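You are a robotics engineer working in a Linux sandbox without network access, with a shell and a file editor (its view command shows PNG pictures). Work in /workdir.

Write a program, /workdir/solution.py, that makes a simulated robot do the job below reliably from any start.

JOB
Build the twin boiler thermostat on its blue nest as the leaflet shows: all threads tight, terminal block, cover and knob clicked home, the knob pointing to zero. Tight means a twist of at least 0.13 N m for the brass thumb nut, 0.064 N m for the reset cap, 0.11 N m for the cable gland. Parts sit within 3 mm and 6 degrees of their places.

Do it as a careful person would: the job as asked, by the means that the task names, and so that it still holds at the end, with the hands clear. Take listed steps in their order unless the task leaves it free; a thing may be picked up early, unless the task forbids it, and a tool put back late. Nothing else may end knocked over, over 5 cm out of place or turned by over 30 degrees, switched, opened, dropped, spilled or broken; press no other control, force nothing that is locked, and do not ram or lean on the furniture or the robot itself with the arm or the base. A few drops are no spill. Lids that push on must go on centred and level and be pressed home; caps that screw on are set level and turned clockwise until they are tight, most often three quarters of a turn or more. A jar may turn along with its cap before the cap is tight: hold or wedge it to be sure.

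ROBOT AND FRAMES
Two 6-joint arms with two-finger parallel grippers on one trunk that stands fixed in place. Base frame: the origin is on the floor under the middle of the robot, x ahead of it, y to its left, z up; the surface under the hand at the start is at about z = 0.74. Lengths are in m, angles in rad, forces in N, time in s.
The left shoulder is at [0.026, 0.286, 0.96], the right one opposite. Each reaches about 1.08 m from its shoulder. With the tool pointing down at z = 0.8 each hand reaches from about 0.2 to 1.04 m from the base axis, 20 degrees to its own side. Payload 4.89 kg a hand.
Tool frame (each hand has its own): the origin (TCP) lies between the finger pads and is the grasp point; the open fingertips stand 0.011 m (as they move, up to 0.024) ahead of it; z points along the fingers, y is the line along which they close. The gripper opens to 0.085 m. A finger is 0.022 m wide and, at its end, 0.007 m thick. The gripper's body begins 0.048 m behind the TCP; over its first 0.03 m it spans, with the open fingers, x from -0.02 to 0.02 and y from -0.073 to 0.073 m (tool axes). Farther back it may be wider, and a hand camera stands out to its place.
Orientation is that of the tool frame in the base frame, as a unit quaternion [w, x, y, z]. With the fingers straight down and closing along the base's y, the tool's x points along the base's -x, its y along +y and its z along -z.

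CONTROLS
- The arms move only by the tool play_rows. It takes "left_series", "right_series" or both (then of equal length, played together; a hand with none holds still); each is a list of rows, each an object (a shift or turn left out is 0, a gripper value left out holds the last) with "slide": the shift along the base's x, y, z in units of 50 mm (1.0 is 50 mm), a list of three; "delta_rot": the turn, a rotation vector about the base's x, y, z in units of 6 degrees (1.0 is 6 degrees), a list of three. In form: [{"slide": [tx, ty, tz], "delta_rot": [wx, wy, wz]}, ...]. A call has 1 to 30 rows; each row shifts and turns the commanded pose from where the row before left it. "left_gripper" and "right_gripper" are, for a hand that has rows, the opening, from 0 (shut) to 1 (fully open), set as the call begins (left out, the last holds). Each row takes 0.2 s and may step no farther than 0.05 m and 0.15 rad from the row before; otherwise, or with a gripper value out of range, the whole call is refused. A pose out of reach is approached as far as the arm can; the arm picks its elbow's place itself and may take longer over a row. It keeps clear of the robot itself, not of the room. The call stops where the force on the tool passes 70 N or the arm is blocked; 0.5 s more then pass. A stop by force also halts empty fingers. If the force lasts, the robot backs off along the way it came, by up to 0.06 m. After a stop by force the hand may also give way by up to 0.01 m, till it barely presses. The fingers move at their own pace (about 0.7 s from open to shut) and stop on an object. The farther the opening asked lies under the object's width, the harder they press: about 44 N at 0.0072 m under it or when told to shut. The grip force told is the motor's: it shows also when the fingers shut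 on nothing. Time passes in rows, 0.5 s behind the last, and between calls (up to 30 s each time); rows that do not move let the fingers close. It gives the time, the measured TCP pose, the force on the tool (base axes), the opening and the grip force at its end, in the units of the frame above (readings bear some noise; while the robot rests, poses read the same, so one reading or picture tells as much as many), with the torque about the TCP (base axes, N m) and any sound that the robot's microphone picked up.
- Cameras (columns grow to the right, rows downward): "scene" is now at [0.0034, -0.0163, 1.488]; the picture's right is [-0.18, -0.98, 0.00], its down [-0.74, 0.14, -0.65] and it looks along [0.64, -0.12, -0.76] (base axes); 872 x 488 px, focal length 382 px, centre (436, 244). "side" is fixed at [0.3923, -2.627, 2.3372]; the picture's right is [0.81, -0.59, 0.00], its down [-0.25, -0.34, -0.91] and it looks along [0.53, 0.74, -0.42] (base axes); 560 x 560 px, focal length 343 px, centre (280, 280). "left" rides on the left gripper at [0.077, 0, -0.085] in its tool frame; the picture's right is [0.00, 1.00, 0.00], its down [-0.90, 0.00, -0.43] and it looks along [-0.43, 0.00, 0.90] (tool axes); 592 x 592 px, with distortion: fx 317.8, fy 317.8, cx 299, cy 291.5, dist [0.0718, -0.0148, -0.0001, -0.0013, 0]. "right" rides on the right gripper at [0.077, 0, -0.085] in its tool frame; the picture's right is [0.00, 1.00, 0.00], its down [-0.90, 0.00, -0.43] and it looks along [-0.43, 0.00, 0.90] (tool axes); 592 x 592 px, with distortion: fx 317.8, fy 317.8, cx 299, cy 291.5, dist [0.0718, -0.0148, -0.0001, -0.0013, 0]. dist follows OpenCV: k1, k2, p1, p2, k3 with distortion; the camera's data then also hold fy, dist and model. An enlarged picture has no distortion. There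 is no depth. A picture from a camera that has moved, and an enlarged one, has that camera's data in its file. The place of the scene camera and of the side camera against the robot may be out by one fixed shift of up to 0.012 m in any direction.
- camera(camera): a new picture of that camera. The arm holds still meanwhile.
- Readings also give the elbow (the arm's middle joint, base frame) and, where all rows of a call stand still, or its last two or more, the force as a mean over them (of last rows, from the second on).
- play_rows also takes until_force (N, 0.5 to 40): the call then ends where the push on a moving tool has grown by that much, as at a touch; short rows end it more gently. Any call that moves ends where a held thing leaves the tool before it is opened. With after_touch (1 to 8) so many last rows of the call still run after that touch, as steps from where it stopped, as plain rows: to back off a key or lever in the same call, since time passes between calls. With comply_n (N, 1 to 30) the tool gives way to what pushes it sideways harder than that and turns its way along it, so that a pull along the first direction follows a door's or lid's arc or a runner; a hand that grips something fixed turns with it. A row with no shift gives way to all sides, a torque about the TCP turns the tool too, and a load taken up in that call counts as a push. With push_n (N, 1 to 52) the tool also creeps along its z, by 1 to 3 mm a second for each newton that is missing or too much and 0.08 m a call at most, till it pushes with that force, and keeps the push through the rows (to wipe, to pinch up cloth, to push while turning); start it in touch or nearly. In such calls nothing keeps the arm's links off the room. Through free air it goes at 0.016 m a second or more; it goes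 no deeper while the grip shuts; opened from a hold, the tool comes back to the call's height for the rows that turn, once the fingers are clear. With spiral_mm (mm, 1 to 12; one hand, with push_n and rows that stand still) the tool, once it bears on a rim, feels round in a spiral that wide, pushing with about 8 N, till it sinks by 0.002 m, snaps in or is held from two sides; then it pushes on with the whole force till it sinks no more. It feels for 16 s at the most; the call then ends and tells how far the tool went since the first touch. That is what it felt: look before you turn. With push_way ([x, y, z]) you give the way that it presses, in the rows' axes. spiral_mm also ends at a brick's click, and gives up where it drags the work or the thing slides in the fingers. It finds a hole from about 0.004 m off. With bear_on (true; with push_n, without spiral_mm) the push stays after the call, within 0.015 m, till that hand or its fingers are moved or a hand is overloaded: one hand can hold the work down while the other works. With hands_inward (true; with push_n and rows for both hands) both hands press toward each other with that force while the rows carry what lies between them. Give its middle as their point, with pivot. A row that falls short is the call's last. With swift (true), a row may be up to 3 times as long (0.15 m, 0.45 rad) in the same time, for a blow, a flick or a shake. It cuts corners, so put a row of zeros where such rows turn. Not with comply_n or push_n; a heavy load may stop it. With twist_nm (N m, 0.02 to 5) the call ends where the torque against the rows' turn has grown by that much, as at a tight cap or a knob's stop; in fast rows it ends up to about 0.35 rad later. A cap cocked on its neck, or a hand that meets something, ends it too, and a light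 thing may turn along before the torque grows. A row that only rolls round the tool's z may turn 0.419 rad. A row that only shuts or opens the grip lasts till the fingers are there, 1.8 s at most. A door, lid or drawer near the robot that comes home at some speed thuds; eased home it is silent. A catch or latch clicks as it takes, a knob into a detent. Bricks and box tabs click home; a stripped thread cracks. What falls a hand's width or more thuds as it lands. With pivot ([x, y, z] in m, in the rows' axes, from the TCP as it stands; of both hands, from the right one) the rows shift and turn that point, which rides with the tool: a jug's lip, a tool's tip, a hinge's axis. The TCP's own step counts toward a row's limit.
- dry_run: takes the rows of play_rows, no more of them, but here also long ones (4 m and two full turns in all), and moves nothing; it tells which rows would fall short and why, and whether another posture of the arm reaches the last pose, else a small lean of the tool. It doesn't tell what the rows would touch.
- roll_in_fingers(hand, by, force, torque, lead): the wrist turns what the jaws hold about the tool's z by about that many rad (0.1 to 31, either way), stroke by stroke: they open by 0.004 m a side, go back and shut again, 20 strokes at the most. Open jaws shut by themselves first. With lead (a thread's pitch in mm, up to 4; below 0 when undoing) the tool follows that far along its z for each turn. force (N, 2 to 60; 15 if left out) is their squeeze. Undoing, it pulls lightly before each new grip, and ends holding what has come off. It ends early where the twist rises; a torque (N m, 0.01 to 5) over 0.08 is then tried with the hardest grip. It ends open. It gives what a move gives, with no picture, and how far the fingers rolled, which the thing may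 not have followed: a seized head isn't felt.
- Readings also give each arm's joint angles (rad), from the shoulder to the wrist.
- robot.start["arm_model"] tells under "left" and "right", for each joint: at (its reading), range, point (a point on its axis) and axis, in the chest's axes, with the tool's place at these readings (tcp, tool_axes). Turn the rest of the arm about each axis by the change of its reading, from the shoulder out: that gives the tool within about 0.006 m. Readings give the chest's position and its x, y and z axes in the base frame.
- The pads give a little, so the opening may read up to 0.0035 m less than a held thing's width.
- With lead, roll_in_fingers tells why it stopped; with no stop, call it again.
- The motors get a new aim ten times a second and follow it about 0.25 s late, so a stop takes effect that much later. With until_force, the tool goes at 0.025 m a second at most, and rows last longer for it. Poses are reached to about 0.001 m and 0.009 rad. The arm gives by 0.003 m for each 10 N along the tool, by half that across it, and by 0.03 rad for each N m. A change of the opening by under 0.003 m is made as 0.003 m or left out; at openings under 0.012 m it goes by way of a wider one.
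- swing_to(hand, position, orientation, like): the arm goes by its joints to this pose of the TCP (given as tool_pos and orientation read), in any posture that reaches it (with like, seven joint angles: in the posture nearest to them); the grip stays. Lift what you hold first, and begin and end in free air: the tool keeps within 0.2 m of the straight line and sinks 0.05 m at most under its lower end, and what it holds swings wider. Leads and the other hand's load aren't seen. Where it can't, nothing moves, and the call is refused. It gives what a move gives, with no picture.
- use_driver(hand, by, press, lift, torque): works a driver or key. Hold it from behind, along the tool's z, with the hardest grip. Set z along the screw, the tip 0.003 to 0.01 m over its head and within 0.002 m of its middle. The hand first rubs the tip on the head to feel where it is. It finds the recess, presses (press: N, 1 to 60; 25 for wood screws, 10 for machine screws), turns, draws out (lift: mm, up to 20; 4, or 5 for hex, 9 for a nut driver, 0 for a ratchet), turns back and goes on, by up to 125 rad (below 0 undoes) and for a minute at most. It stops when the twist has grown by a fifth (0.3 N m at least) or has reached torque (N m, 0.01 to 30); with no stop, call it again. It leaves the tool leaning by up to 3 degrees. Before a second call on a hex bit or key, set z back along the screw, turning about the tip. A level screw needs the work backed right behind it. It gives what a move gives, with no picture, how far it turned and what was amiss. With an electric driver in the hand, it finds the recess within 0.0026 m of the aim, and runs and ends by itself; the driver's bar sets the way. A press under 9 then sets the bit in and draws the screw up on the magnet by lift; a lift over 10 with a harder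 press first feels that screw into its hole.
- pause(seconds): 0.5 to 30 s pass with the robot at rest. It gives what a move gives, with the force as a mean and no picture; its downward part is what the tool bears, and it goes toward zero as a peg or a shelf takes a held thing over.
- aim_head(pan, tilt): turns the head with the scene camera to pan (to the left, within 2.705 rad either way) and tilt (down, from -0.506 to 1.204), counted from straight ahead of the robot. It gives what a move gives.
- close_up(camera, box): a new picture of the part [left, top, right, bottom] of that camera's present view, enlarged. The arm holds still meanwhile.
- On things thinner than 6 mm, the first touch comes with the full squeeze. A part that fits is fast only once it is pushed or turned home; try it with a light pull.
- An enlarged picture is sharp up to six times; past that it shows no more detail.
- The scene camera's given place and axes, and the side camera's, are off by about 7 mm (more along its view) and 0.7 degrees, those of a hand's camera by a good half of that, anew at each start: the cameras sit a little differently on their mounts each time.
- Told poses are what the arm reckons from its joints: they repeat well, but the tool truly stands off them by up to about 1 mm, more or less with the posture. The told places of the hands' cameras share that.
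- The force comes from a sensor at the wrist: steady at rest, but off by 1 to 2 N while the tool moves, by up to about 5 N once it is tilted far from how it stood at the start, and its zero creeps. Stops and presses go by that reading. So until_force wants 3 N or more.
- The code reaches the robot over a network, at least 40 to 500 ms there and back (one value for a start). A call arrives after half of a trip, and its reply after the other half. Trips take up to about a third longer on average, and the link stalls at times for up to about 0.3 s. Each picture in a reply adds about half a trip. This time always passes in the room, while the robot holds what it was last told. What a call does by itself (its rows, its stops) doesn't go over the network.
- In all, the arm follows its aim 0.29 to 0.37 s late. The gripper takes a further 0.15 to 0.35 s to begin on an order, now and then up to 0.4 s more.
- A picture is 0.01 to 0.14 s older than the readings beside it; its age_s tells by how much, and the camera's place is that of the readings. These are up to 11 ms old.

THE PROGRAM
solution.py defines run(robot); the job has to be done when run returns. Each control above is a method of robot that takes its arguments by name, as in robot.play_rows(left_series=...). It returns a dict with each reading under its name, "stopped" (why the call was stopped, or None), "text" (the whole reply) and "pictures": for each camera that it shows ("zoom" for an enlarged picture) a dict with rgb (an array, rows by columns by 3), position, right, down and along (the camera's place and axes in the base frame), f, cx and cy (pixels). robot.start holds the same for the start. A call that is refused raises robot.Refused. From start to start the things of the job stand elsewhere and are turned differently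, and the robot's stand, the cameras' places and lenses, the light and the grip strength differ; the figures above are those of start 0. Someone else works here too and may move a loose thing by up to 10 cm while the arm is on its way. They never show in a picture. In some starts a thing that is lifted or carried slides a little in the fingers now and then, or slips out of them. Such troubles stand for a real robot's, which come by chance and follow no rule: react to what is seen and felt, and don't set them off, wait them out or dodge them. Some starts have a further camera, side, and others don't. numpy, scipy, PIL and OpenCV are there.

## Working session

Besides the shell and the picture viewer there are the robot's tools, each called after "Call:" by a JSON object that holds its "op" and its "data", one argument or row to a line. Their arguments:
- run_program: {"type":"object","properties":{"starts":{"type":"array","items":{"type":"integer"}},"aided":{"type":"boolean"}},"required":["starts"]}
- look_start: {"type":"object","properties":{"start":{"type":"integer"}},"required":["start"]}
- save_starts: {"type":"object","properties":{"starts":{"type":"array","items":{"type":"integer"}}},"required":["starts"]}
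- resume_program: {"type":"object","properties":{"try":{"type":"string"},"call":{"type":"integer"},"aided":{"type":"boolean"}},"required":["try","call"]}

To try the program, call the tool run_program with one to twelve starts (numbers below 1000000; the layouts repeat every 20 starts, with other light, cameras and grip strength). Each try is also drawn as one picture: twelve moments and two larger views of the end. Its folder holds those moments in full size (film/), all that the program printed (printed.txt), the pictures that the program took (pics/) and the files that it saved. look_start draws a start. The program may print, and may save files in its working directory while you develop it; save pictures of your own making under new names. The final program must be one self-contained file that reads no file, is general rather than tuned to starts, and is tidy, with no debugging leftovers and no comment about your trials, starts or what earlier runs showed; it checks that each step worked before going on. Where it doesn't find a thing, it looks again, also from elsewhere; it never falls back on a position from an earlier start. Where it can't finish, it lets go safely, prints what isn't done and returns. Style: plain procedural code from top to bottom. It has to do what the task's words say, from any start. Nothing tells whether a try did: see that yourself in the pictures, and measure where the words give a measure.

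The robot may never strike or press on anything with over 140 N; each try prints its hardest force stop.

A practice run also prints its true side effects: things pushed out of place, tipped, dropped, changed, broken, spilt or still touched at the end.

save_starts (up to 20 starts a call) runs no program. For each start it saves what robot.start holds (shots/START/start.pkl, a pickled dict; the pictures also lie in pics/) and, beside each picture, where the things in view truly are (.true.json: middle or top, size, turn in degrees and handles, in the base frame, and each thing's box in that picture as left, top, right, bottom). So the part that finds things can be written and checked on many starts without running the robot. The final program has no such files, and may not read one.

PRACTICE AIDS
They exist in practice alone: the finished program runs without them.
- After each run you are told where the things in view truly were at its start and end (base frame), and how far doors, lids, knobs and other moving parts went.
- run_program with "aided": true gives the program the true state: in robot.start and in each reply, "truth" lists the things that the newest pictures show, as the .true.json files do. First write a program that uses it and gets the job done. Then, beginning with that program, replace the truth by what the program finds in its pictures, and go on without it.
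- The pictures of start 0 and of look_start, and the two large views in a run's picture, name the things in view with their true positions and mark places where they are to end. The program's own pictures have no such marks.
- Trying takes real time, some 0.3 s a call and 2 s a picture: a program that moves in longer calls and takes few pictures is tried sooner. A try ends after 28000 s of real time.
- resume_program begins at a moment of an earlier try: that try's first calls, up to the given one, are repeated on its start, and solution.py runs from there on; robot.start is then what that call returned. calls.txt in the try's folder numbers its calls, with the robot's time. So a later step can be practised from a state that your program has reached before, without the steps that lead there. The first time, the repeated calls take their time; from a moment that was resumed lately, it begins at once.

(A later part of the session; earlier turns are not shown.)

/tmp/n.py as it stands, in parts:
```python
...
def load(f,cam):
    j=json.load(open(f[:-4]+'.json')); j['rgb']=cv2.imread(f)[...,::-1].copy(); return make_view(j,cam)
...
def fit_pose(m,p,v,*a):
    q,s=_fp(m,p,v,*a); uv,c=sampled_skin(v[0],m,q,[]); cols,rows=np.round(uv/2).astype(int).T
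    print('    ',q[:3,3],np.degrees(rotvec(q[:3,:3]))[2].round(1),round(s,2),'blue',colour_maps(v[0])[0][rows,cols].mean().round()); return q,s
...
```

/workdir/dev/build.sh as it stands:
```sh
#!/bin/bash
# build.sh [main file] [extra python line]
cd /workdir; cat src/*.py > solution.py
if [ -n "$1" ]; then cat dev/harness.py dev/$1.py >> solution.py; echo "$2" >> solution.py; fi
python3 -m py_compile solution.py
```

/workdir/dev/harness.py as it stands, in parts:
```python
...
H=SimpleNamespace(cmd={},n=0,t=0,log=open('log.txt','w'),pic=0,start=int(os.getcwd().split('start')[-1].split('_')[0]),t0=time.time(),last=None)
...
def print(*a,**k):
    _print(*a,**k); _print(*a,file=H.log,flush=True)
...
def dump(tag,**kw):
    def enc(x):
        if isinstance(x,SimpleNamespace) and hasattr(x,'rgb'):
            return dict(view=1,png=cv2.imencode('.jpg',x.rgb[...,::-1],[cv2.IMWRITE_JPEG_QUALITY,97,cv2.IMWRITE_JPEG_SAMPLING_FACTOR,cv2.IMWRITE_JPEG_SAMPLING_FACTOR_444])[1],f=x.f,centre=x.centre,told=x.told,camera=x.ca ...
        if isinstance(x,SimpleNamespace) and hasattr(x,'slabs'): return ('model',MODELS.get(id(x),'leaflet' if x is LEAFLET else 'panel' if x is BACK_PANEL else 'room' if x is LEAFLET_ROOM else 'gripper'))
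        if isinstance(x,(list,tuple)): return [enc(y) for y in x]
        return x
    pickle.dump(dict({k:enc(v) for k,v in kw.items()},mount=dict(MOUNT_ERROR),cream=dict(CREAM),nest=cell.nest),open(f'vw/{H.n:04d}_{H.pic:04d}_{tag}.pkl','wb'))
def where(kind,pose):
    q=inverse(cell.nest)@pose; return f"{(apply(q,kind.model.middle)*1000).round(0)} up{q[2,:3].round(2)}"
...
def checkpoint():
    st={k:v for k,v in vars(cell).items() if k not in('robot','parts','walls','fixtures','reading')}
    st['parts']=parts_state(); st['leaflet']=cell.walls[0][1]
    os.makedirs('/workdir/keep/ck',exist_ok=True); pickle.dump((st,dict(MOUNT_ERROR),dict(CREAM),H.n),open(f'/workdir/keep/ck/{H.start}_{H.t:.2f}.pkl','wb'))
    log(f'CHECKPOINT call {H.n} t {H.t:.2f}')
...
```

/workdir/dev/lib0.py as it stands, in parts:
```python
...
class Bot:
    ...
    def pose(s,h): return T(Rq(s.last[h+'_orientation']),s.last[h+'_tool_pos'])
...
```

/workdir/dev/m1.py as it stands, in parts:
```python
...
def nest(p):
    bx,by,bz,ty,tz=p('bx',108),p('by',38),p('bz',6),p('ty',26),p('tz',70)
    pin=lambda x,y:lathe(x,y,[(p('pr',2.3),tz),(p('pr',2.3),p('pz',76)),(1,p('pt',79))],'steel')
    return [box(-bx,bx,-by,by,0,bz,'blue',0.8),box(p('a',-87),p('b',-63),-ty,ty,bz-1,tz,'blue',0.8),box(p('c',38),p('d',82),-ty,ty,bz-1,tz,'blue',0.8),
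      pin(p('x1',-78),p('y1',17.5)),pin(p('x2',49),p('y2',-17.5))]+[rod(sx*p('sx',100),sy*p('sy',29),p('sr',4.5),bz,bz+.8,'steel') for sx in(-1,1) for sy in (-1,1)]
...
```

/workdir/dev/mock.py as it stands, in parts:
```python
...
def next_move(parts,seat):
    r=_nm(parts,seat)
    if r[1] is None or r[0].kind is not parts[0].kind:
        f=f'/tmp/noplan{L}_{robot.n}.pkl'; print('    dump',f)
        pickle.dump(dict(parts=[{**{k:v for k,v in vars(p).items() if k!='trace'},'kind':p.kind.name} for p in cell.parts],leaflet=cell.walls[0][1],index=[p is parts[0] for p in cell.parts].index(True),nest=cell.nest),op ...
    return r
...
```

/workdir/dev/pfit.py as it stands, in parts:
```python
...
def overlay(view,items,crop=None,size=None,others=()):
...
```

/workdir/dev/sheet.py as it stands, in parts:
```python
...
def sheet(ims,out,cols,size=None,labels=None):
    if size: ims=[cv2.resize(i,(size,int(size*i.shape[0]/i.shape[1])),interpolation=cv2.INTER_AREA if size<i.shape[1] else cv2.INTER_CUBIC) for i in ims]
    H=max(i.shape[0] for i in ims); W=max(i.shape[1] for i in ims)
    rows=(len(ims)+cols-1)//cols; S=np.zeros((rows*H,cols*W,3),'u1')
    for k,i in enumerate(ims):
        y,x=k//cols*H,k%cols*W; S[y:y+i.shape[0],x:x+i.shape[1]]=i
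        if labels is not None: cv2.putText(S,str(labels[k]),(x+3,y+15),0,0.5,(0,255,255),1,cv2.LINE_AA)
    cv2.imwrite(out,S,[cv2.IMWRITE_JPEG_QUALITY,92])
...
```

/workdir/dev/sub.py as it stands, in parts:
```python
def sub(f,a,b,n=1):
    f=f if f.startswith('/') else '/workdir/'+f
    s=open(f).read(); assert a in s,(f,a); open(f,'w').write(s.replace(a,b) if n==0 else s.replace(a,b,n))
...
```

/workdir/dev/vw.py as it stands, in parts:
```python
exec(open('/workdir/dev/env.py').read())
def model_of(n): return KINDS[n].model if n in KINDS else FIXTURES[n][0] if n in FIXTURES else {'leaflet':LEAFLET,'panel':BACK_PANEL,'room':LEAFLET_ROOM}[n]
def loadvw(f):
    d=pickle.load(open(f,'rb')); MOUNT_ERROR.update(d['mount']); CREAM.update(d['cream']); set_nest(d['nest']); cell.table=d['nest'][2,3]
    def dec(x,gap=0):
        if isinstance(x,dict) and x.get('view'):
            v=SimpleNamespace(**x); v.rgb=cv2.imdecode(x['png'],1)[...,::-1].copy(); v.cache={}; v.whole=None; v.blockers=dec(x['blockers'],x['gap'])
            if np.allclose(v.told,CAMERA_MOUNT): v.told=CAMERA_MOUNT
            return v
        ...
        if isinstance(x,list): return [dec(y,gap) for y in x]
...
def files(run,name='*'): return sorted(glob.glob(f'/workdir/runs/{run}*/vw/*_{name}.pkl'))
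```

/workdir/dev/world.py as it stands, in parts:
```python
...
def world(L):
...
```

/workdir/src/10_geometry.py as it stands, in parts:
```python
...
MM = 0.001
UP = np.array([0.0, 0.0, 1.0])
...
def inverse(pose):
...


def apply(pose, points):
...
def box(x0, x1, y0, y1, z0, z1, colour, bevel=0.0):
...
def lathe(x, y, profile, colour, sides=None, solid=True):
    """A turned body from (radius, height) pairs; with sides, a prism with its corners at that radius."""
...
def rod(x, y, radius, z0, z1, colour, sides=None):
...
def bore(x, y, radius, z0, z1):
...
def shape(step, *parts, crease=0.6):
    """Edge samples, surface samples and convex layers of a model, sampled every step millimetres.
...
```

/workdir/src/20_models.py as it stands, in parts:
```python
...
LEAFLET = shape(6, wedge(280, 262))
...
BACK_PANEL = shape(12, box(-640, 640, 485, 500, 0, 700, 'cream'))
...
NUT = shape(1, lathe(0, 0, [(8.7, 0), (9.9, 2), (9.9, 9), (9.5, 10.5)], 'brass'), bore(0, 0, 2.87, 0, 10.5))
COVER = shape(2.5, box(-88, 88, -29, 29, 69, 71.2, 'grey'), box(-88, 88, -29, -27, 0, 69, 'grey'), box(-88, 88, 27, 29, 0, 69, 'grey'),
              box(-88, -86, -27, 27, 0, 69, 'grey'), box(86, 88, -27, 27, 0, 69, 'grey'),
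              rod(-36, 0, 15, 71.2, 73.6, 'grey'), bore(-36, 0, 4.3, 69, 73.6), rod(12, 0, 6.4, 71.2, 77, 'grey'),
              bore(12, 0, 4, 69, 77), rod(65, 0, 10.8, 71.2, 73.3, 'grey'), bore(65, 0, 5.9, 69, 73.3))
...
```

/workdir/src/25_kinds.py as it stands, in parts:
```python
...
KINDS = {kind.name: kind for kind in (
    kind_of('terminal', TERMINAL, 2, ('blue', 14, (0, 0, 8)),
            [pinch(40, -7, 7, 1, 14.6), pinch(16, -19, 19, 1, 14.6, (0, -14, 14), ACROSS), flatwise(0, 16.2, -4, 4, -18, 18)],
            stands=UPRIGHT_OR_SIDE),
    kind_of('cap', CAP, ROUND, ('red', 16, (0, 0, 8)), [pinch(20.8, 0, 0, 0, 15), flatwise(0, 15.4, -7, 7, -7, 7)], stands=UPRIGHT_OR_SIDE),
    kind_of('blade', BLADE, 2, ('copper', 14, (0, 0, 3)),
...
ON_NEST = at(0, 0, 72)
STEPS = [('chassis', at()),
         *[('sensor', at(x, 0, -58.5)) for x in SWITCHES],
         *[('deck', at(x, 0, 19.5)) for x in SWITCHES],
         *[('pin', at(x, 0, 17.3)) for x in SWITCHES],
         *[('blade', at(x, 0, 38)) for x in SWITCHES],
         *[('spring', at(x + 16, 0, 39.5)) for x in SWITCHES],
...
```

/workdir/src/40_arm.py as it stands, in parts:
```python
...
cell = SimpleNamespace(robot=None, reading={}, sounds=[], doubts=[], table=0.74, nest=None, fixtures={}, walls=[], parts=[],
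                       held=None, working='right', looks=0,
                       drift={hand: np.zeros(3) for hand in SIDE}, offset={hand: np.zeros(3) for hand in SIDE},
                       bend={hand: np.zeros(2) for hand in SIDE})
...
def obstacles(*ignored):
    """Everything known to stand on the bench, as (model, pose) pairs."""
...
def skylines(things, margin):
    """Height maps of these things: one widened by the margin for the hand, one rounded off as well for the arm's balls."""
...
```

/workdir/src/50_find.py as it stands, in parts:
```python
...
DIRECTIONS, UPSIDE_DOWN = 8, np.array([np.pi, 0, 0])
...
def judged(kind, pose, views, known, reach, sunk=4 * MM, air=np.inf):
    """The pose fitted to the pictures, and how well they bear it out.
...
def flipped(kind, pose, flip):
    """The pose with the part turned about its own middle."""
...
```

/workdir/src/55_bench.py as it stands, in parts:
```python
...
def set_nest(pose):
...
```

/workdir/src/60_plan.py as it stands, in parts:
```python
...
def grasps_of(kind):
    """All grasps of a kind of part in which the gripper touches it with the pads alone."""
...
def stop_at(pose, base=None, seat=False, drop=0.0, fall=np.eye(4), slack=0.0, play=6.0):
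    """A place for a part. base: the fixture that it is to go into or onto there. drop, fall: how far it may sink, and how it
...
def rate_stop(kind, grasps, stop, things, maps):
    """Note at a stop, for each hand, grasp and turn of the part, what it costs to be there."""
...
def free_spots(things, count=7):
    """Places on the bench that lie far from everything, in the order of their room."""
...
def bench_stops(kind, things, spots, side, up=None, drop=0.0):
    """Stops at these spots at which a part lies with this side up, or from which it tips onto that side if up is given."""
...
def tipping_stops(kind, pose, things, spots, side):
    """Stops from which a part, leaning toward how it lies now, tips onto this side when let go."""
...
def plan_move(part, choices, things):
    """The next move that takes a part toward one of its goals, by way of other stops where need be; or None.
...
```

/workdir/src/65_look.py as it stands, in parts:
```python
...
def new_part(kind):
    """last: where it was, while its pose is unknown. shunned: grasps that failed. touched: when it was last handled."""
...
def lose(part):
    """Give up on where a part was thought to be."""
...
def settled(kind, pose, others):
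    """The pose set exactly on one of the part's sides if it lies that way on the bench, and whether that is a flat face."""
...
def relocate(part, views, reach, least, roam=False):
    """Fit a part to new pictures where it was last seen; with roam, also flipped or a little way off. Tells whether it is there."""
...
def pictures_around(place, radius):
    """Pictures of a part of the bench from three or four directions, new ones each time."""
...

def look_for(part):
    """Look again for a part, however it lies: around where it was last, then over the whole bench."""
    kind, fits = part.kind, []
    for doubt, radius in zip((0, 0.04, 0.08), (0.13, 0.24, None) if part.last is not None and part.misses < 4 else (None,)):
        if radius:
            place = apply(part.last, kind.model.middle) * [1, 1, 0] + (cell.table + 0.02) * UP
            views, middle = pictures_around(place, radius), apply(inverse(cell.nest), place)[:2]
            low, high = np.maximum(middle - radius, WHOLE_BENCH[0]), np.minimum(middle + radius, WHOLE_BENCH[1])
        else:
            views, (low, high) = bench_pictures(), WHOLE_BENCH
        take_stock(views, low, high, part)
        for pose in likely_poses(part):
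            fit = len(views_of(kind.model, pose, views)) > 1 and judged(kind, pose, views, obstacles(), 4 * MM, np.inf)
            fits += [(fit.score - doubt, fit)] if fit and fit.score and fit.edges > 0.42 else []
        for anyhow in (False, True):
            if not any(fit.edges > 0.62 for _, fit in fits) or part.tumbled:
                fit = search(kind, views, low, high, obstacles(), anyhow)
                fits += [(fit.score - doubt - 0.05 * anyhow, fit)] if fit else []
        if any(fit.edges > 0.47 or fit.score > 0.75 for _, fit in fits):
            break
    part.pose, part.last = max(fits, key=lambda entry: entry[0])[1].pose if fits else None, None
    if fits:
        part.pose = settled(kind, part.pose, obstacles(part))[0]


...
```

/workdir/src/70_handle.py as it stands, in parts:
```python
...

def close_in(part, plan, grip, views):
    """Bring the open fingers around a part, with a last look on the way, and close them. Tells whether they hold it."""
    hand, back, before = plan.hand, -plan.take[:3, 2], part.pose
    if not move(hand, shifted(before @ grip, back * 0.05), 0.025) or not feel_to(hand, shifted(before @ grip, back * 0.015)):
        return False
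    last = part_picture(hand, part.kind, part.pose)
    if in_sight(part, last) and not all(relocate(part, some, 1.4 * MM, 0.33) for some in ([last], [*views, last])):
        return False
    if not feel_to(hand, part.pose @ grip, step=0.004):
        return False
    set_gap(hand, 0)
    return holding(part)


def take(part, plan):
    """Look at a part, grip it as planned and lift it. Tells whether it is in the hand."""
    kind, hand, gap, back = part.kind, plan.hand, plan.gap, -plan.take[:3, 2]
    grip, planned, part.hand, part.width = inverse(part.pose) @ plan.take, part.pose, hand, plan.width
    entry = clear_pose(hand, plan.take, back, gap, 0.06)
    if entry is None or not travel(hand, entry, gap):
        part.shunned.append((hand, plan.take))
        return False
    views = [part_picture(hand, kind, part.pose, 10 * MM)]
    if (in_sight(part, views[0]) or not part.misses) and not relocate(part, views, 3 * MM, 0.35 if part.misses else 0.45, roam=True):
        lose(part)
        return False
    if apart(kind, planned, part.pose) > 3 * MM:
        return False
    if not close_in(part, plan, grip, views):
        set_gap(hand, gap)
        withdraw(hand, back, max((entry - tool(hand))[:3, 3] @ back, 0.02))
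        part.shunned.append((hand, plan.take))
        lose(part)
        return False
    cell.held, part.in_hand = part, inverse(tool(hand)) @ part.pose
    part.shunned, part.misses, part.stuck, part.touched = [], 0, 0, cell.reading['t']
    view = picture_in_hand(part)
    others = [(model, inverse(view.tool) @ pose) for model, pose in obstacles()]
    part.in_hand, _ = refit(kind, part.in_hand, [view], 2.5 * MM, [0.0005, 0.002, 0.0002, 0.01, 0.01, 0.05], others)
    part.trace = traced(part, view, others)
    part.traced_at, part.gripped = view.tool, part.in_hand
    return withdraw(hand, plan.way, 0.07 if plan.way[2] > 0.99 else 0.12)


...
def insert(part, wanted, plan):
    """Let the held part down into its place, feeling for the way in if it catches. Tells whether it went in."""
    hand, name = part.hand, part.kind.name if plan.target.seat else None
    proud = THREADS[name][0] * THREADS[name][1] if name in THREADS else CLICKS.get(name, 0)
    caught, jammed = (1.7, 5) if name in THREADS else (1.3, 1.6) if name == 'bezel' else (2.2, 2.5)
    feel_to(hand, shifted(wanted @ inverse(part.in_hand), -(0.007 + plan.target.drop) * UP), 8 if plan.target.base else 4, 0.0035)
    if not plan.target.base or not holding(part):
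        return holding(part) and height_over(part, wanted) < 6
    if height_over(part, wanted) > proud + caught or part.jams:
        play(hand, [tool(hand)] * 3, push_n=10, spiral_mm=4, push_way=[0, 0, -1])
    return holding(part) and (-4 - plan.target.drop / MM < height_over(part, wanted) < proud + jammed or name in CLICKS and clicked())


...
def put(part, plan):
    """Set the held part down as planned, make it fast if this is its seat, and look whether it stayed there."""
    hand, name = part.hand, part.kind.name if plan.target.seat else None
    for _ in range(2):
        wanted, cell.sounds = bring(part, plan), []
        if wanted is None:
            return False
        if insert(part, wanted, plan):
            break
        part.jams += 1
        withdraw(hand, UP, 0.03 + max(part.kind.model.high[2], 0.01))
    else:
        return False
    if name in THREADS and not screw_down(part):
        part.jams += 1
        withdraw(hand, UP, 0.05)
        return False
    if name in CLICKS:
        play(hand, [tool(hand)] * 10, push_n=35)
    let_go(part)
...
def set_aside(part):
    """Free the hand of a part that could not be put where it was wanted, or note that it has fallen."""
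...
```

```bash
cd /workdir; export OMP_NUM_THREADS=1 OPENBLAS_NUM_THREADS=1; cp -r src keep/src016; cat dev/sub.py; python3 - <<'EOF'
exec(open('dev/sub.py').read())
sub('src/20_models.py',"""COVER = shape(2.5, box(-88, 88, -29, 29, 69, 71.2, 'grey'), box(-88, 88, -29, -27, 0, 69, 'grey'), box(-88, 88, 27, 29, 0, 69, 'grey'),
              box(-88, -86, -27, 27, 0, 69, 'grey'), box(86, 88, -27, 27, 0, 69, 'grey'),
""","""COVER = shape(2.5, box(-88, 88, -29, 29, 69, 71.2, 'grey'), *[box(-87.5, 87.5, y - 1, y + 1, 0, 69, 'grey') for y in (-28, 28)],
              *[box(x - 1, x + 1, -28.5, 28.5, 0, 69, 'grey') for x in (-87, 87)],
""")
sub('src/70_handle.py',"""def close_in(part, plan, grip, views):
""","""def least_score(part):
    \"\"\"How well a picture has to bear out a part that is to be gripped: the more often it was found again, the less.\"\"\"
    return max(0.45 - 0.1 * part.misses, 0.25)


def close_in(part, plan, grip, views):
""")
sub('src/70_handle.py',"""not all(relocate(part, some, 1.4 * MM, 0.33) for some in ([last], [*views, last])):""",
"""not all(relocate(part, some, 1.4 * MM, 0.73 * least_score(part)) for some in ([last], [*views, last])):""")
sub('src/70_handle.py',"""not relocate(part, views, 3 * MM, 0.35 if part.misses else 0.45, roam=True):
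        lose(part)
""","""not relocate(part, views, 3 * MM, least_score(part), roam=True):
        part.shunned += [(hand, plan.take)] * (part.misses > 1)
        lose(part)
""")
sub('src/70_handle.py',"""> proud + caught or part.jams:""","""> proud + caught or name and part.jams:""")
sub('src/70_handle.py',"""            break
        part.jams += 1
""","""            break
        part.jams += plan.target.seat
""")
sub('src/65_look.py',"""            place = apply(part.last, kind.model.middle) * [1, 1, 0] + (cell.table + 0.02) * UP
            views, middle = pictures_around(place, radius), apply(inverse(cell.nest), place)[:2]
""","""            middle = apply(inverse(cell.nest) @ part.last, kind.model.middle)[:2]
            views = pictures_around(apply(cell.nest, [*middle, 0.07 if np.all(np.abs(middle) < (0.14, 0.08)) else 0.02]), radius)
""")
sub('src/65_look.py',"""    if fits:
        part.pose = settled(kind, part.pose, obstacles(part))[0]
""","""    if fits:
        look_closer(part)
""")
sub('src/65_look.py',"""def look_for(part):
""","""def look_closer(part):
    \"\"\"Make sure of the pose of a part that was found again, with pictures of its own if it lies on other things.\"\"\"
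    kind, others = part.kind, obstacles(part)
    if apply(part.pose, kind.model.corners)[:, 2].min() > cell.table + 0.02:
        views = pictures_around(apply(part.pose, kind.model.middle), max(kind.model.radius, 0.05))
        fit = judged(kind, part.pose, views, others, 5 * MM)
        part.pose = fit.pose if fit.score and fit.edges > 0.33 else part.pose
    part.pose = settled(kind, part.pose, others)[0]


def look_for(part):
""")
EOF
cat > dev/flip.py <<'EOF'
def build_in(kind,seat):
    for name in H.flip[H.start]:
        part=[p for p in cell.parts if p.kind.name==name][0]; k=part.kind
        for _ in range(6):
            if part.pose is None: look_for(part)
            if part.pose is None or part.pose[2,2]<-.95: break
            things=obstacles(part); spots=free_spots(things)
            plan=plan_move(part,[bench_stops(k,things,spots,-UP),tipping_stops(k,part.pose,things,spots,-UP)],things)
            if plan is None: break
            take(part,plan) and put(part,plan)
            if cell.held is not None: set_aside(cell.held)
        if part.pose is not None:
            views=pictures_around(apply(part.pose,k.model.middle),.02)+pictures_around(apply(part.pose,k.model.middle),.05)
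            print('LAB',name,where(k,part.pose)); dump('lab',views=views,pose=part.pose,kind=name)
    checkpoint()
    return False
EOF
dev/build.sh flip "H.flip={58:['cap','nut','gland'],61:['nut','cap','pin']}"; grep -m1 CHECKPOINT runs/016_start58/log.txt; sed -n 50,56p runs/016_start58/calls.txt | cut -c1-100
```

```text
def sub(f,a,b,n=1):
    f=f if f.startswith('/') else '/workdir/'+f
    s=open(f).read(); assert a in s,(f,a); open(f,'w').write(s.replace(a,b) if n==0 else s.replace(a,b,n))
def between(f,a,b,new):
    """replace from the start of a up to (not including) b; b=None: to the end"""
    f=f if f.startswith('/') else '/workdir/'+f
    s=open(f).read(); i=s.index(a); j=len(s) if b is None else s.index(b,i+1); open(f,'w').write(s[:i]+new+s[j:])
CHECKPOINT call 53 t 110.20
50 105.7 s close_up
51 106.1 s close_up
52 110.2 s play_rows
53 110.5 s close_up
54 145.5 s play_rows
55 150.4 s play_rows
56 150.7 s close_up
```

Call:
{"op": "resume_program", "data": {
  "try": "016_start58",
  "call": 53
}}

```text
start 58: the program ran to its end; ended at 383 s after 119 calls; force stops 0; side effects: none; picture: runs/017_start58/film.png
truly, at the start (base frame, m): thermostat chassis middle [0.903, 0.379, 0.773], turned -150.0 degrees; bulb sensor middle [0.702, 0.479, 0.751], turned -26.0 degrees; ceramic switch deck middle [0.602, 0.45, 0.755], turned 132.0 degrees; push pin middle [0.616, 0.205, 0.75], turned -130.0 degrees; copper contact blade middle [0.844, 0.047, 0.744], turned 156.0 degrees; return spring middle [0.674, -0.419, 0.747], turned -152.0 degrees; bulb sensor middle [0.743, 0.255, 0.751], turned -48.0 degrees; ceramic switch deck middle [0.66, 0.145, 0.755], turned -78.0 degrees; push pin middle [0.658, 0.093, 0.75], turned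 -13.0 degrees; copper contact blade middle [0.867, 0.443, 0.744], turned -89.0 degrees; return spring middle [0.841, -0.037, 0.747], turned 135.0 degrees; spindle bridge middle [0.566, 0.012, 0.767], turned -125.0 degrees; dial bezel middle [0.828, -0.48, 0.744], turned 21.0 degrees; terminal block middle [0.832, -0.121, 0.748], turned -172.0 degrees; brass thumb nut middle [0.644, -0.23, 0.745], turned 15.0 degrees; thermostat cover middle [0.818, -0.262, 0.778], turned -92.0 degrees
truly, at the end (base frame, m): thermostat chassis middle [0.903, 0.379, 0.773], turned -150.0 degrees; bulb sensor middle [0.702, 0.479, 0.751], turned -26.0 degrees; ceramic switch deck middle [0.602, 0.45, 0.755], turned 132.0 degrees; push pin middle [0.616, 0.205, 0.75], turned -130.0 degrees; copper contact blade middle [0.844, 0.047, 0.744], turned 156.0 degrees; return spring middle [0.674, -0.419, 0.747], turned -152.0 degrees; bulb sensor middle [0.743, 0.255, 0.751], turned -48.0 degrees; ceramic switch deck middle [0.66, 0.145, 0.755], turned -78.0 degrees; push pin middle [0.658, 0.093, 0.75], turned -13.0 degrees; copper contact blade middle [0.867, 0.443, 0.744], turned -89.0 degrees; return spring middle [0.841, -0.037, 0.747], turned 135.0 degrees; spindle bridge middle [0.566, 0.012, 0.767], turned -125.0 degrees; dial bezel middle [0.828, -0.48, 0.744], turned 21.0 degrees; terminal block middle [0.832, -0.121, 0.748], turned -172.0 degrees; brass thumb nut middle [0.844, -0.415, 0.745], turned -137.0 degrees; brass thumb nut middle [0.644, -0.23, 0.745], turned 15.0 degrees
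restore /workdir/keep/ck/58_110.20.pkl 110.5
[53 t110 r66] surveyed True missing [] rss 108 nest [ 0.72 -0.    0.74] -90.0
  [53 t110 r74] cap [109.  71.   8.] up[ 0.01 -0.01  1.  ] right w21 z5.0 1>0 way1.0 to [110. -90.   8.] up[0. 0. 1.] 8s
  [72 t148 r114] cap [110. -90.   8.] up[0. 0. 1.] right w21 z9.2 30>60 way1.0 to [340. -10.  10.] up[1. 0. 0.] 11s
  [91 t189 r150] cap [340.  -9.  11.] up[-0.94  0.34 -0.03] right w21 z7.5 58>30 way1.0 to [110. -90.   8.] up[ 0.  0. -1.] 1s
LAB cap [110. -89.   8.] up[ 0. -0. -1.]
  [125 t263 r220] NO PLAN nut [415. 125.   5.] up[0.07 0.   1.  ] 9s
LAB nut [415. 125.   5.] up[0.07 0.   1.  ]
  [138 t312 r253] gland [ 138. -148.   11.] up[ 1.   -0.01 -0.01] right w23 z19.8 44>45 way1.0 to [ 170. -130.   15.] up[ 0.  0. -1.] 1s
LAB gland [ 170. -132.   15.] up[-0.  0. -1.]
Not done: chassis, sensor, sensor, deck, deck, pin, pin, blade, blade, spring, spring, terminal, bridge, nut, nut, cover, gland, cap, bezel, knob
[172 t383 r310] end rss 179
```

```bash
cd /workdir; export OMP_NUM_THREADS=1 OPENBLAS_NUM_THREADS=1; cat > /tmp/lab.py <<'EOF'
exec(open('/workdir/dev/vw.py').read())
ims=[]
for f in files(sys.argv[1],'lab'):
    d=loadvw(f); m=KINDS[d.kind].model
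    for v in d.views[:4]: ims.append(overlay(v,[(m,d.pose)],1.3,400,rad=9))
sheet(ims,'/workdir/view/s.jpg',4,400)
EOF
python3 /tmp/lab.py 017_start58
```

```text
(no output)
```

View /workdir/view/s.jpg

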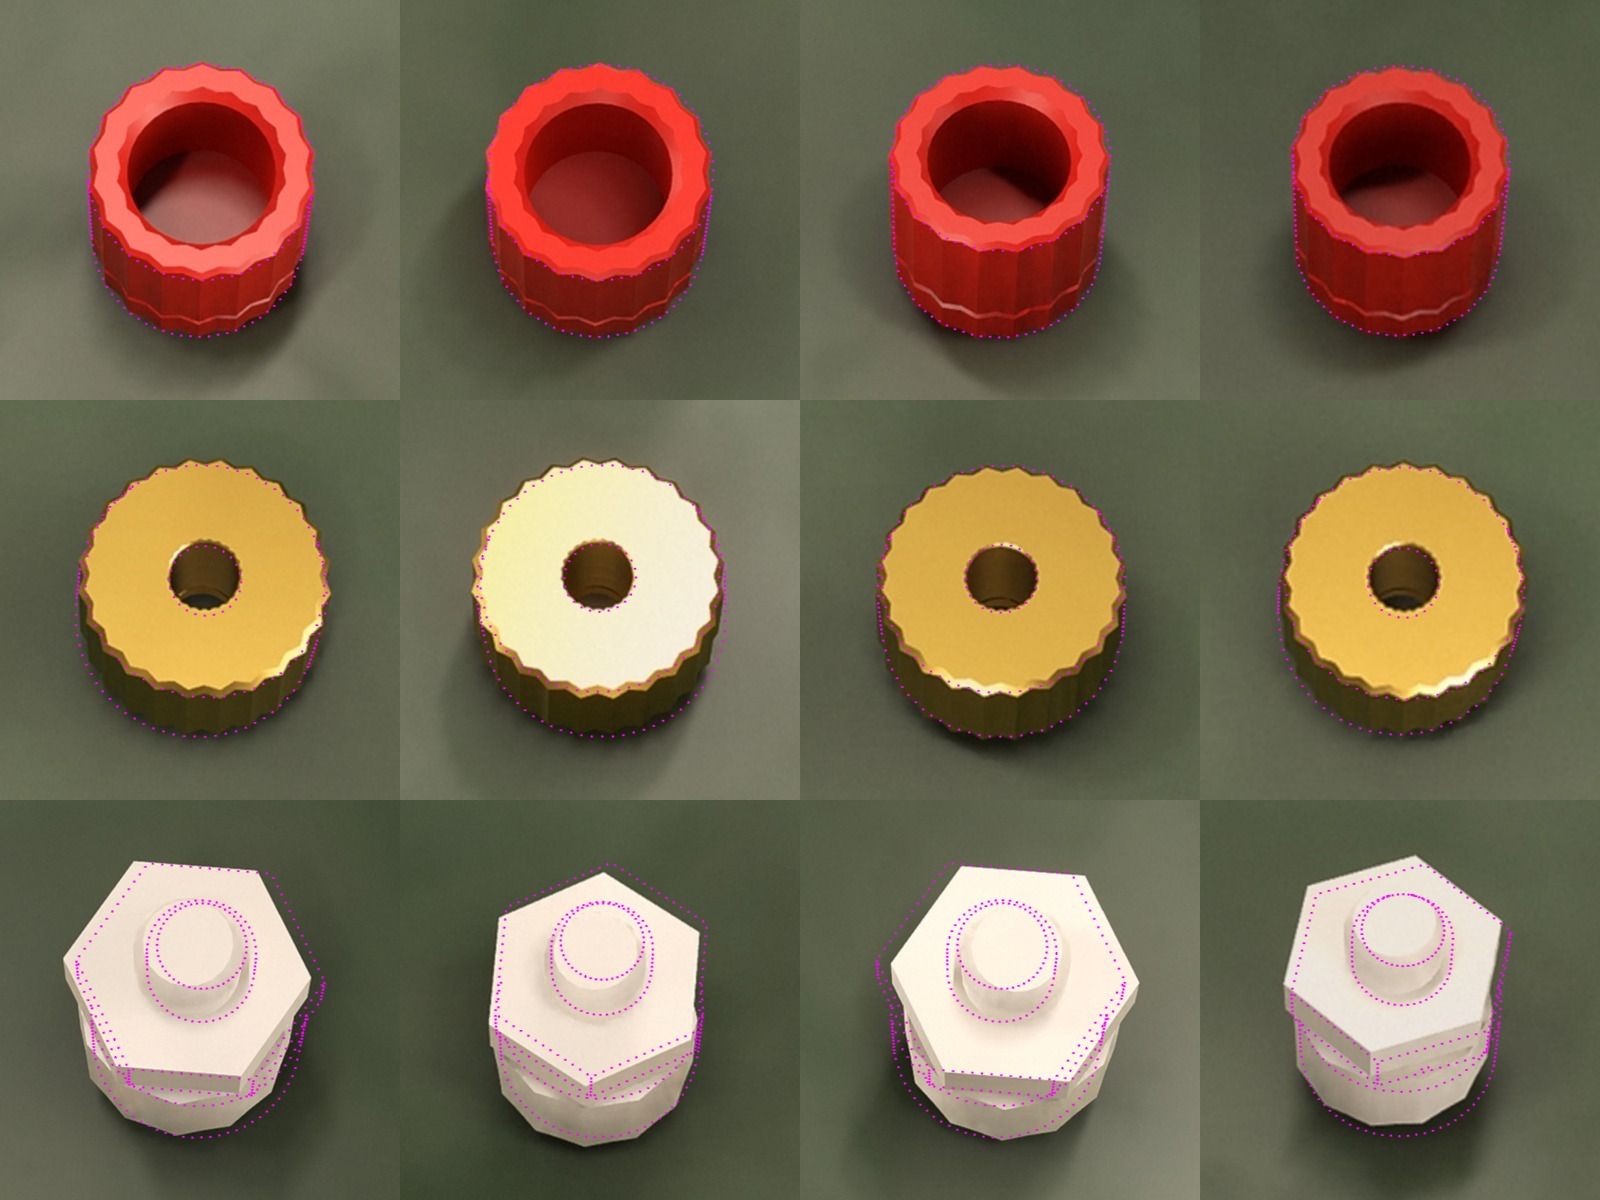

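```bash
cd /workdir; export OMP_NUM_THREADS=1 OPENBLAS_NUM_THREADS=1; cat dev/noplan.py | head -14; cat dev/fallen.py; cat > /tmp/np.py <<'EOF'
src=open('/workdir/dev/noplan.py').read()
exec(open('/workdir/dev/world.py').read())
d=pickle.load(open(glob.glob('/workdir/runs/017_start58/vw/*noplan.pkl')[0],'rb'))
set_nest(d['nest']); cell.table=d['nest'][2,3]; cell.walls=[(LEAFLET,d['leaflet']),(BACK_PANEL,cell.nest)]
cell.parts=[SimpleNamespace(**{**vars(new_part(None)),**p,'kind':KINDS[p['kind']]}) for p in d['parts']]
part=cell.parts[d['index']]; k=part.kind; things=obstacles(part); spots=free_spots(things); g=grasps_of(k); maps=skylines(things,.005)
def ok(stop): rate_stop(k,g,stop,things,maps); return np.isfinite(stop.costs).any(axis=(0,2))
A={'src':ok(stop_at(part.pose,None,slack=.0012))}
for n,s in (('up',UP),('side',np.array([1.,0,0])),('down',-UP)): A[n]=np.any([ok(t) for t in bench_stops(k,things,spots,s)],axis=0)
for a in A: print(a,{b:int((A[a]&A[b]).sum()) for b in A})
print(sorted(set(np.degrees(np.arccos(-g.poses[A['side']&(g.widths>15),2,2])).round())),sorted(set(np.degrees(np.arccos(-g.poses[A['down']&(g.widths>15),2,2])).round())),sorted(set(np.degrees(np.arccos(-g.poses[A['up']&(g.widths>15),2,2])).round())))
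EOF
python3 /tmp/np.py
```

```text
exec(open('/workdir/dev/world.py').read())
def load_state(f):
    d=pickle.load(open(f,'rb')); set_nest(d['nest']); cell.table=d['nest'][2,3]; cell.walls=[(LEAFLET,d['leaflet']),(BACK_PANEL,cell.nest)]
    cell.parts=[SimpleNamespace(**{**vars(new_part(None)),**p,'kind':KINDS[p['kind']]}) for p in d['parts']]; return cell.parts[d['index']]
def name_of(p): return ([n for n,(m,q) in cell.fixtures.items() if q is p]+[q.kind.name for q in cell.parts if q.pose is p]+['wall'])[0]
_w=way_out
def way_out(kind,stop,tp,width,others):
    r=_w(kind,stop,tp,width,others)
    if r is None:
        around=[thing for thing in others if not any(thing[1] is pose for _, pose in base_things(stop.base))]
        swept=np.array([shifted(tp,UP*k) for k in np.arange(0.004,0.12,0.006)])
        print('    no way',stop.base,'slack' if stop.slack else '',tl(tp),'part:',[name_of(p) for m,p in around if not part_passes(kind.model,stop.pose,UP,[(m,p)],-stop.slack if stop.slack else 1.5*MM)],
              'hand:',[name_of(p) for m,p in others if room_for_gripper(swept,width+6,width+3,points_near([(m,p)],tp[:3,3],.25)).min()<=.5])
    return r
"""fallen.py N seed kinds...: can the planner recover a part from each stable pose on the bench? prints the moves it takes"""
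exec(open('/workdir/dev/noplan.py').read().split("_w=way_out")[0])
def stable_ups(k):
    ups=[]
    for u in sorted((upward(k,u) for u in k.sides),key=lambda u:-np.abs(u).max()):
        if len(k.turns)==2 and u[0]+u[1]<-.01: u=u*[-1,-1,1]
        if k.name=='terminal' and abs(u).max()<.9 or k.name in('pin','sensor','gland') and u[2]>.99: continue
        if all(angle(u,v)>(.7 if k.name=='knob' else .2) for v in ups): ups.append(unit(u))
    return ups
def scene(name,L):
    world(L); i=[n for n,_ in STEPS].index(name); i+=STEPS[i+1:i+2] and STEPS[i+1][0]==name or 0
    for n,s in STEPS[:i]:
        p=[p for p in cell.parts if p.kind.name==n and not p.seated][0]; p.pose=cell.nest@ON_NEST@s; p.seated=True
    return [p for p in cell.parts if p.kind.name==name and not p.seated][0],cell.nest@ON_NEST@STEPS[i][1]
def drop(part,up,rng,gap=.012):
    m=part.kind.model
    while True:
        rot=turn(UP*rng.uniform(0,7))@aligning(up,UP); spot=apply(cell.nest,[rng.uniform(-.35,.35),rng.uniform(-.15,.2),0])
        pose=frame(rot,spot-(rot@m.middle)*[1,1,0]-(m.corners@rot[2]).min()*UP); pts=points_near(obstacles(part),spot,m.radius+.03)
        if not len(pts) or clearance(m,apply(inverse(pose),pts),.03).min()>gap:
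            if overlap(m,pose,obstacles(part))<.0005: part.pose=pose; return
LAYOUTS=[L for L in range(20) if os.path.exists(f'/workdir/keep/survey/found{L}.pkl') and len(pickle.load(open(f'/workdir/keep/survey/found{L}.pkl','rb'))[1])==20]
def solve_out(part,seat):
    out=''
    for _ in range(6):
        p,m=next_move([part],seat)
        if m is None:
            s=stop_at(part.pose); th=obstacles(part); rate_stop(part.kind,grasps_of(part.kind),s,th,skylines(th,.005))
            return out+('-' if np.isfinite(s.costs).any() else 'X')+('P' if plan_push(part,th) else '')
        tip=np.degrees(angle(m.target.fall[:3,2],UP))
        out+='o' if p is not part else 'S' if m.target.seat else 'h' if m.target.base else f't{tip:.0f}'+'d'*(m.target.drop>0) if tip>1 else 'b'
        if m.target.seat: return out
        p.pose=m.target.fall@shifted(m.wanted,-m.target.drop*UP)
    return out+'?'
if __name__=='__main__':
  for name in sys.argv[3:]:
    for up in stable_ups(KINDS[name]):
        if up[2]>.99: continue
        rng=np.random.default_rng(int(sys.argv[2])); out=[]; t=time.time()
        for _ in range(int(sys.argv[1])):
            part,seat=scene(name,rng.choice(LAYOUTS)); drop(part,up,rng); out.append(solve_out(part,seat))
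        print(name,up.round(2),' '.join(out),f'{time.time()-t:.0f}s',flush=True)
src {'src': 41, 'up': 40, 'side': 0, 'down': 0}
up {'src': 40, 'up': 47, 'side': 0, 'down': 0}
side {'src': 0, 'up': 0, 'side': 476, 'down': 0}
down {'src': 0, 'up': 0, 'side': 0, 'down': 19}
[np.float64(30.0), np.float64(45.0), np.float64(60.0), np.float64(75.0), np.float64(90.0), np.float64(105.0), np.float64(120.0), np.float64(135.0), np.float64(150.0)] [np.float64(150.0), np.float64(165.0), np.float64(180.0)] [np.float64(0.0), np.float64(7.0), np.float64(15.0), np.float64(30.0), np.float64(45.0)]
```

```bash
cd /workdir; export OMP_NUM_THREADS=1 OPENBLAS_NUM_THREADS=1; cat > dev/flip.py <<'EOF'
def build_in(kind,seat):
    for name in H.flip[H.start]:
        part=[p for p in cell.parts if p.kind.name==name][0]; k=part.kind
        part.pose=flipped(k,part.pose,UPSIDE_DOWN); seat=cell.nest@ON_NEST@dict(STEPS)[name]
        for _ in range(6):
            if part.pose is None: look_for(part)
            if part.pose is None: break
            p,plan=next_move([part],seat)
            if plan is None or plan.target.seat: break
            take(p,plan) and put(p,plan)
            if cell.held is not None: set_aside(cell.held)
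        if part.pose is not None:
            views=pictures_around(apply(part.pose,k.model.middle),.02)+pictures_around(apply(part.pose,k.model.middle),.05)
            print('LAB',name,where(k,part.pose)); dump('lab',views=views,pose=part.pose,kind=name)
    return False
EOF
dev/build.sh flip "H.flip={58:['nut']}"; timeout 500 python3 dev/fallen.py 3 1 nut cap
```

```text
nut [1. 0. 0.] t28S t53S t28S 22s
nut [ 0.  0. -1.] t21t28S t21t28S t21t28S 57s
nut [0.86 0.   0.51] bS bS bS 21s
cap [1. 0. 0.] bbS bS bS 18s
cap [ 0.  0. -1.] bbS bbS bbS 28s
```

Call:
{"op": "resume_program", "data": {
  "try": "016_start58",
  "call": 53
}}

```text
start 58: the program ran to its end; ended at 249 s after 56 calls; force stops 0; side effects: none; picture: runs/018_start58/film.png
truly, at the start (base frame, m): thermostat chassis middle [0.903, 0.379, 0.773], turned -150.0 degrees; bulb sensor middle [0.702, 0.479, 0.751], turned -26.0 degrees; ceramic switch deck middle [0.602, 0.45, 0.755], turned 132.0 degrees; push pin middle [0.616, 0.205, 0.75], turned -130.0 degrees; copper contact blade middle [0.844, 0.047, 0.744], turned 156.0 degrees; return spring middle [0.674, -0.419, 0.747], turned -152.0 degrees; bulb sensor middle [0.743, 0.255, 0.751], turned -48.0 degrees; ceramic switch deck middle [0.66, 0.145, 0.755], turned -78.0 degrees; push pin middle [0.658, 0.093, 0.75], turned -13.0 degrees; copper contact blade middle [0.867, 0.443, 0.744], turned -89.0 degrees; return spring middle [0.841, -0.037, 0.747], turned 135.0 degrees; spindle bridge middle [0.566, 0.012, 0.767], turned -125.0 degrees; dial bezel middle [0.828, -0.48, 0.744], turned 21.0 degrees; terminal block middle [0.832, -0.121, 0.748], turned -172.0 degrees; brass thumb nut middle [0.644, -0.23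, 0.745], turned 15.0 degrees; thermostat cover middle [0.818, -0.262, 0.778], turned -92.0 degrees
truly, at the end (base frame, m): 
restore /workdir/keep/ck/58_110.20.pkl 110.5
[53 t110 r0] surveyed True missing [] rss 108 nest [ 0.72 -0.    0.74] -90.0
  [53 t110 r15] nut [415. 125.   5.] up[ 0.07 -0.   -1.  ] right w20 z6.1 12>54 way1.0 to [336. -10.  11.] up[ 0.94  0.   -0.35] 15s
  [74 t166 r64] nut [341.  -7.  10.] up[ 0.89  0.46 -0.04] right w20 z13.1 13>52 way1.0 to [332. -10.  10.] up[0.8  0.   0.61] 8s
  [93 t202 r94] nut [341. -10.   5.] up[-0.  0.  1.] right w20 z2.2 0>0 way1.0 to SEAT 0s
LAB nut [341. -10.   5.] up[-0.  0.  1.]
Not done: chassis, sensor, sensor, deck, deck, pin, pin, blade, blade, spring, spring, terminal, bridge, nut, nut, cover, gland, cap, bezel, knob
[109 t249 r126] end rss 167
```

```bash
cd /workdir; export OMP_NUM_THREADS=1 OPENBLAS_NUM_THREADS=1; python3 /tmp/lab.py 018_start58
```

```text
(no output)
```

View /workdir/view/s.jpg

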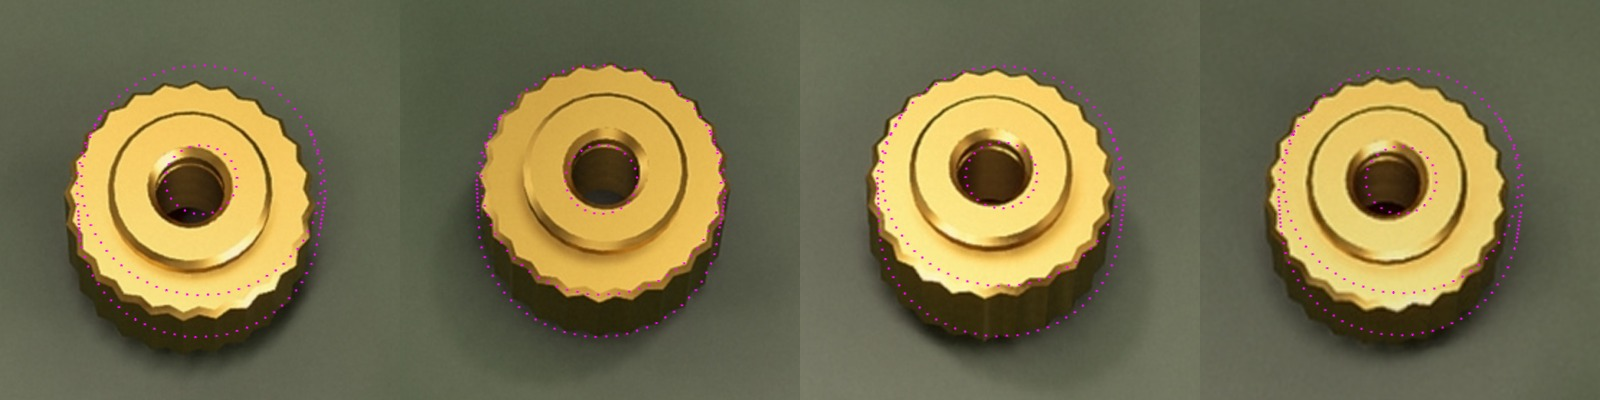

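```bash
cd /workdir; export OMP_NUM_THREADS=1 OPENBLAS_NUM_THREADS=1; cat > /tmp/und.py <<'EOF'
exec(open('/workdir/dev/vw.py').read())
sp=[.003,.003,.0001,.002,.002,.08]; tight=[.0004,.0004,.0003,.002,.002,.01]
for run,name in (('017_start58','cap'),('018_start58','nut')):
    d=[d for d in map(loadvw,files(run,'lab')) if d.kind==name][0]; k=KINDS[name]
    over=d.pose if d.pose[2,2]<0 else flipped(k,d.pose,UPSIDE_DOWN); over,s=fit_pose(k.model,over,d.views,3*MM,sp); print(name,s)
    for z in (0,.4,1,1.5,2):
        print(z,[round(float(fit_pose(shape(1,rod(0,0,r,z,z+.1,'red')),over,d.views,.7*MM,[1e-4]*3+[1e-3]*3)[1]),2) for r in (6,6.3,6.6,6.9,7.2,7.5,8)])
    if name=='nut':
        for h in (1.5,2,2.5):
          for r in (9.6,9.9):
            m=shape(1,rod(0,0,6.6,0,h,'brass'),lathe(0,0,[(r-.3,h),(r,h+.6),(r,9.6),(9.5,10.5)],'brass'),bore(0,0,2.87,0,10.5))
            U=[e for run in('016_start57','016_start60','016_start62') for e in map(loadvw,files(run,'nut')) if not e.ride]
            a=np.mean([fit_pose(m,e.pose,e.views,2*MM,sp)[1] for e in U]); b=np.mean([fit_pose(NUT,e.pose,e.views,2*MM,sp)[1] for e in U])
            loadvw(d.f); print(h,r,round(fit_pose(m,over,d.views,2*MM,sp)[1],2),'upright',round(a,3),round(b,3))
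EOF
python3 /tmp/und.py
```

```text
cap 0.8185534811770704
0 [0.18, 0.4, 0.74, 0.88, 0.73, 0.67, 0.43]
0.4 [0.15, 0.44, 0.79, 0.9, 0.74, 0.55, 0.36]
1 [0.26, 0.54, 0.79, 0.89, 0.66, 0.42, 0.26]
1.5 [0.4, 0.59, 0.74, 0.83, 0.59, 0.42, 0.31]
2 [0.48, 0.6, 0.66, 0.62, 0.49, 0.41, 0.36]
nut 0.5833274676065249
0 [0.76, 0.81, 0.8, 0.7, 0.44, 0.23, 0.23]
0.4 [0.72, 0.81, 0.82, 0.69, 0.44, 0.25, 0.15]
1 [0.64, 0.76, 0.81, 0.59, 0.42, 0.29, 0.06]
1.5 [0.62, 0.72, 0.76, 0.53, 0.44, 0.28, 0.08]
2 [0.61, 0.64, 0.57, 0.52, 0.4, 0.25, 0.15]
1.5 9.6 0.74 upright 0.388 0.393
1.5 9.9 0.75 upright 0.392 0.393
2 9.6 0.71 upright 0.386 0.393
2 9.9 0.75 upright 0.392 0.393
2.5 9.6 0.66 upright 0.378 0.393
2.5 9.9 0.74 upright 0.388 0.393
```

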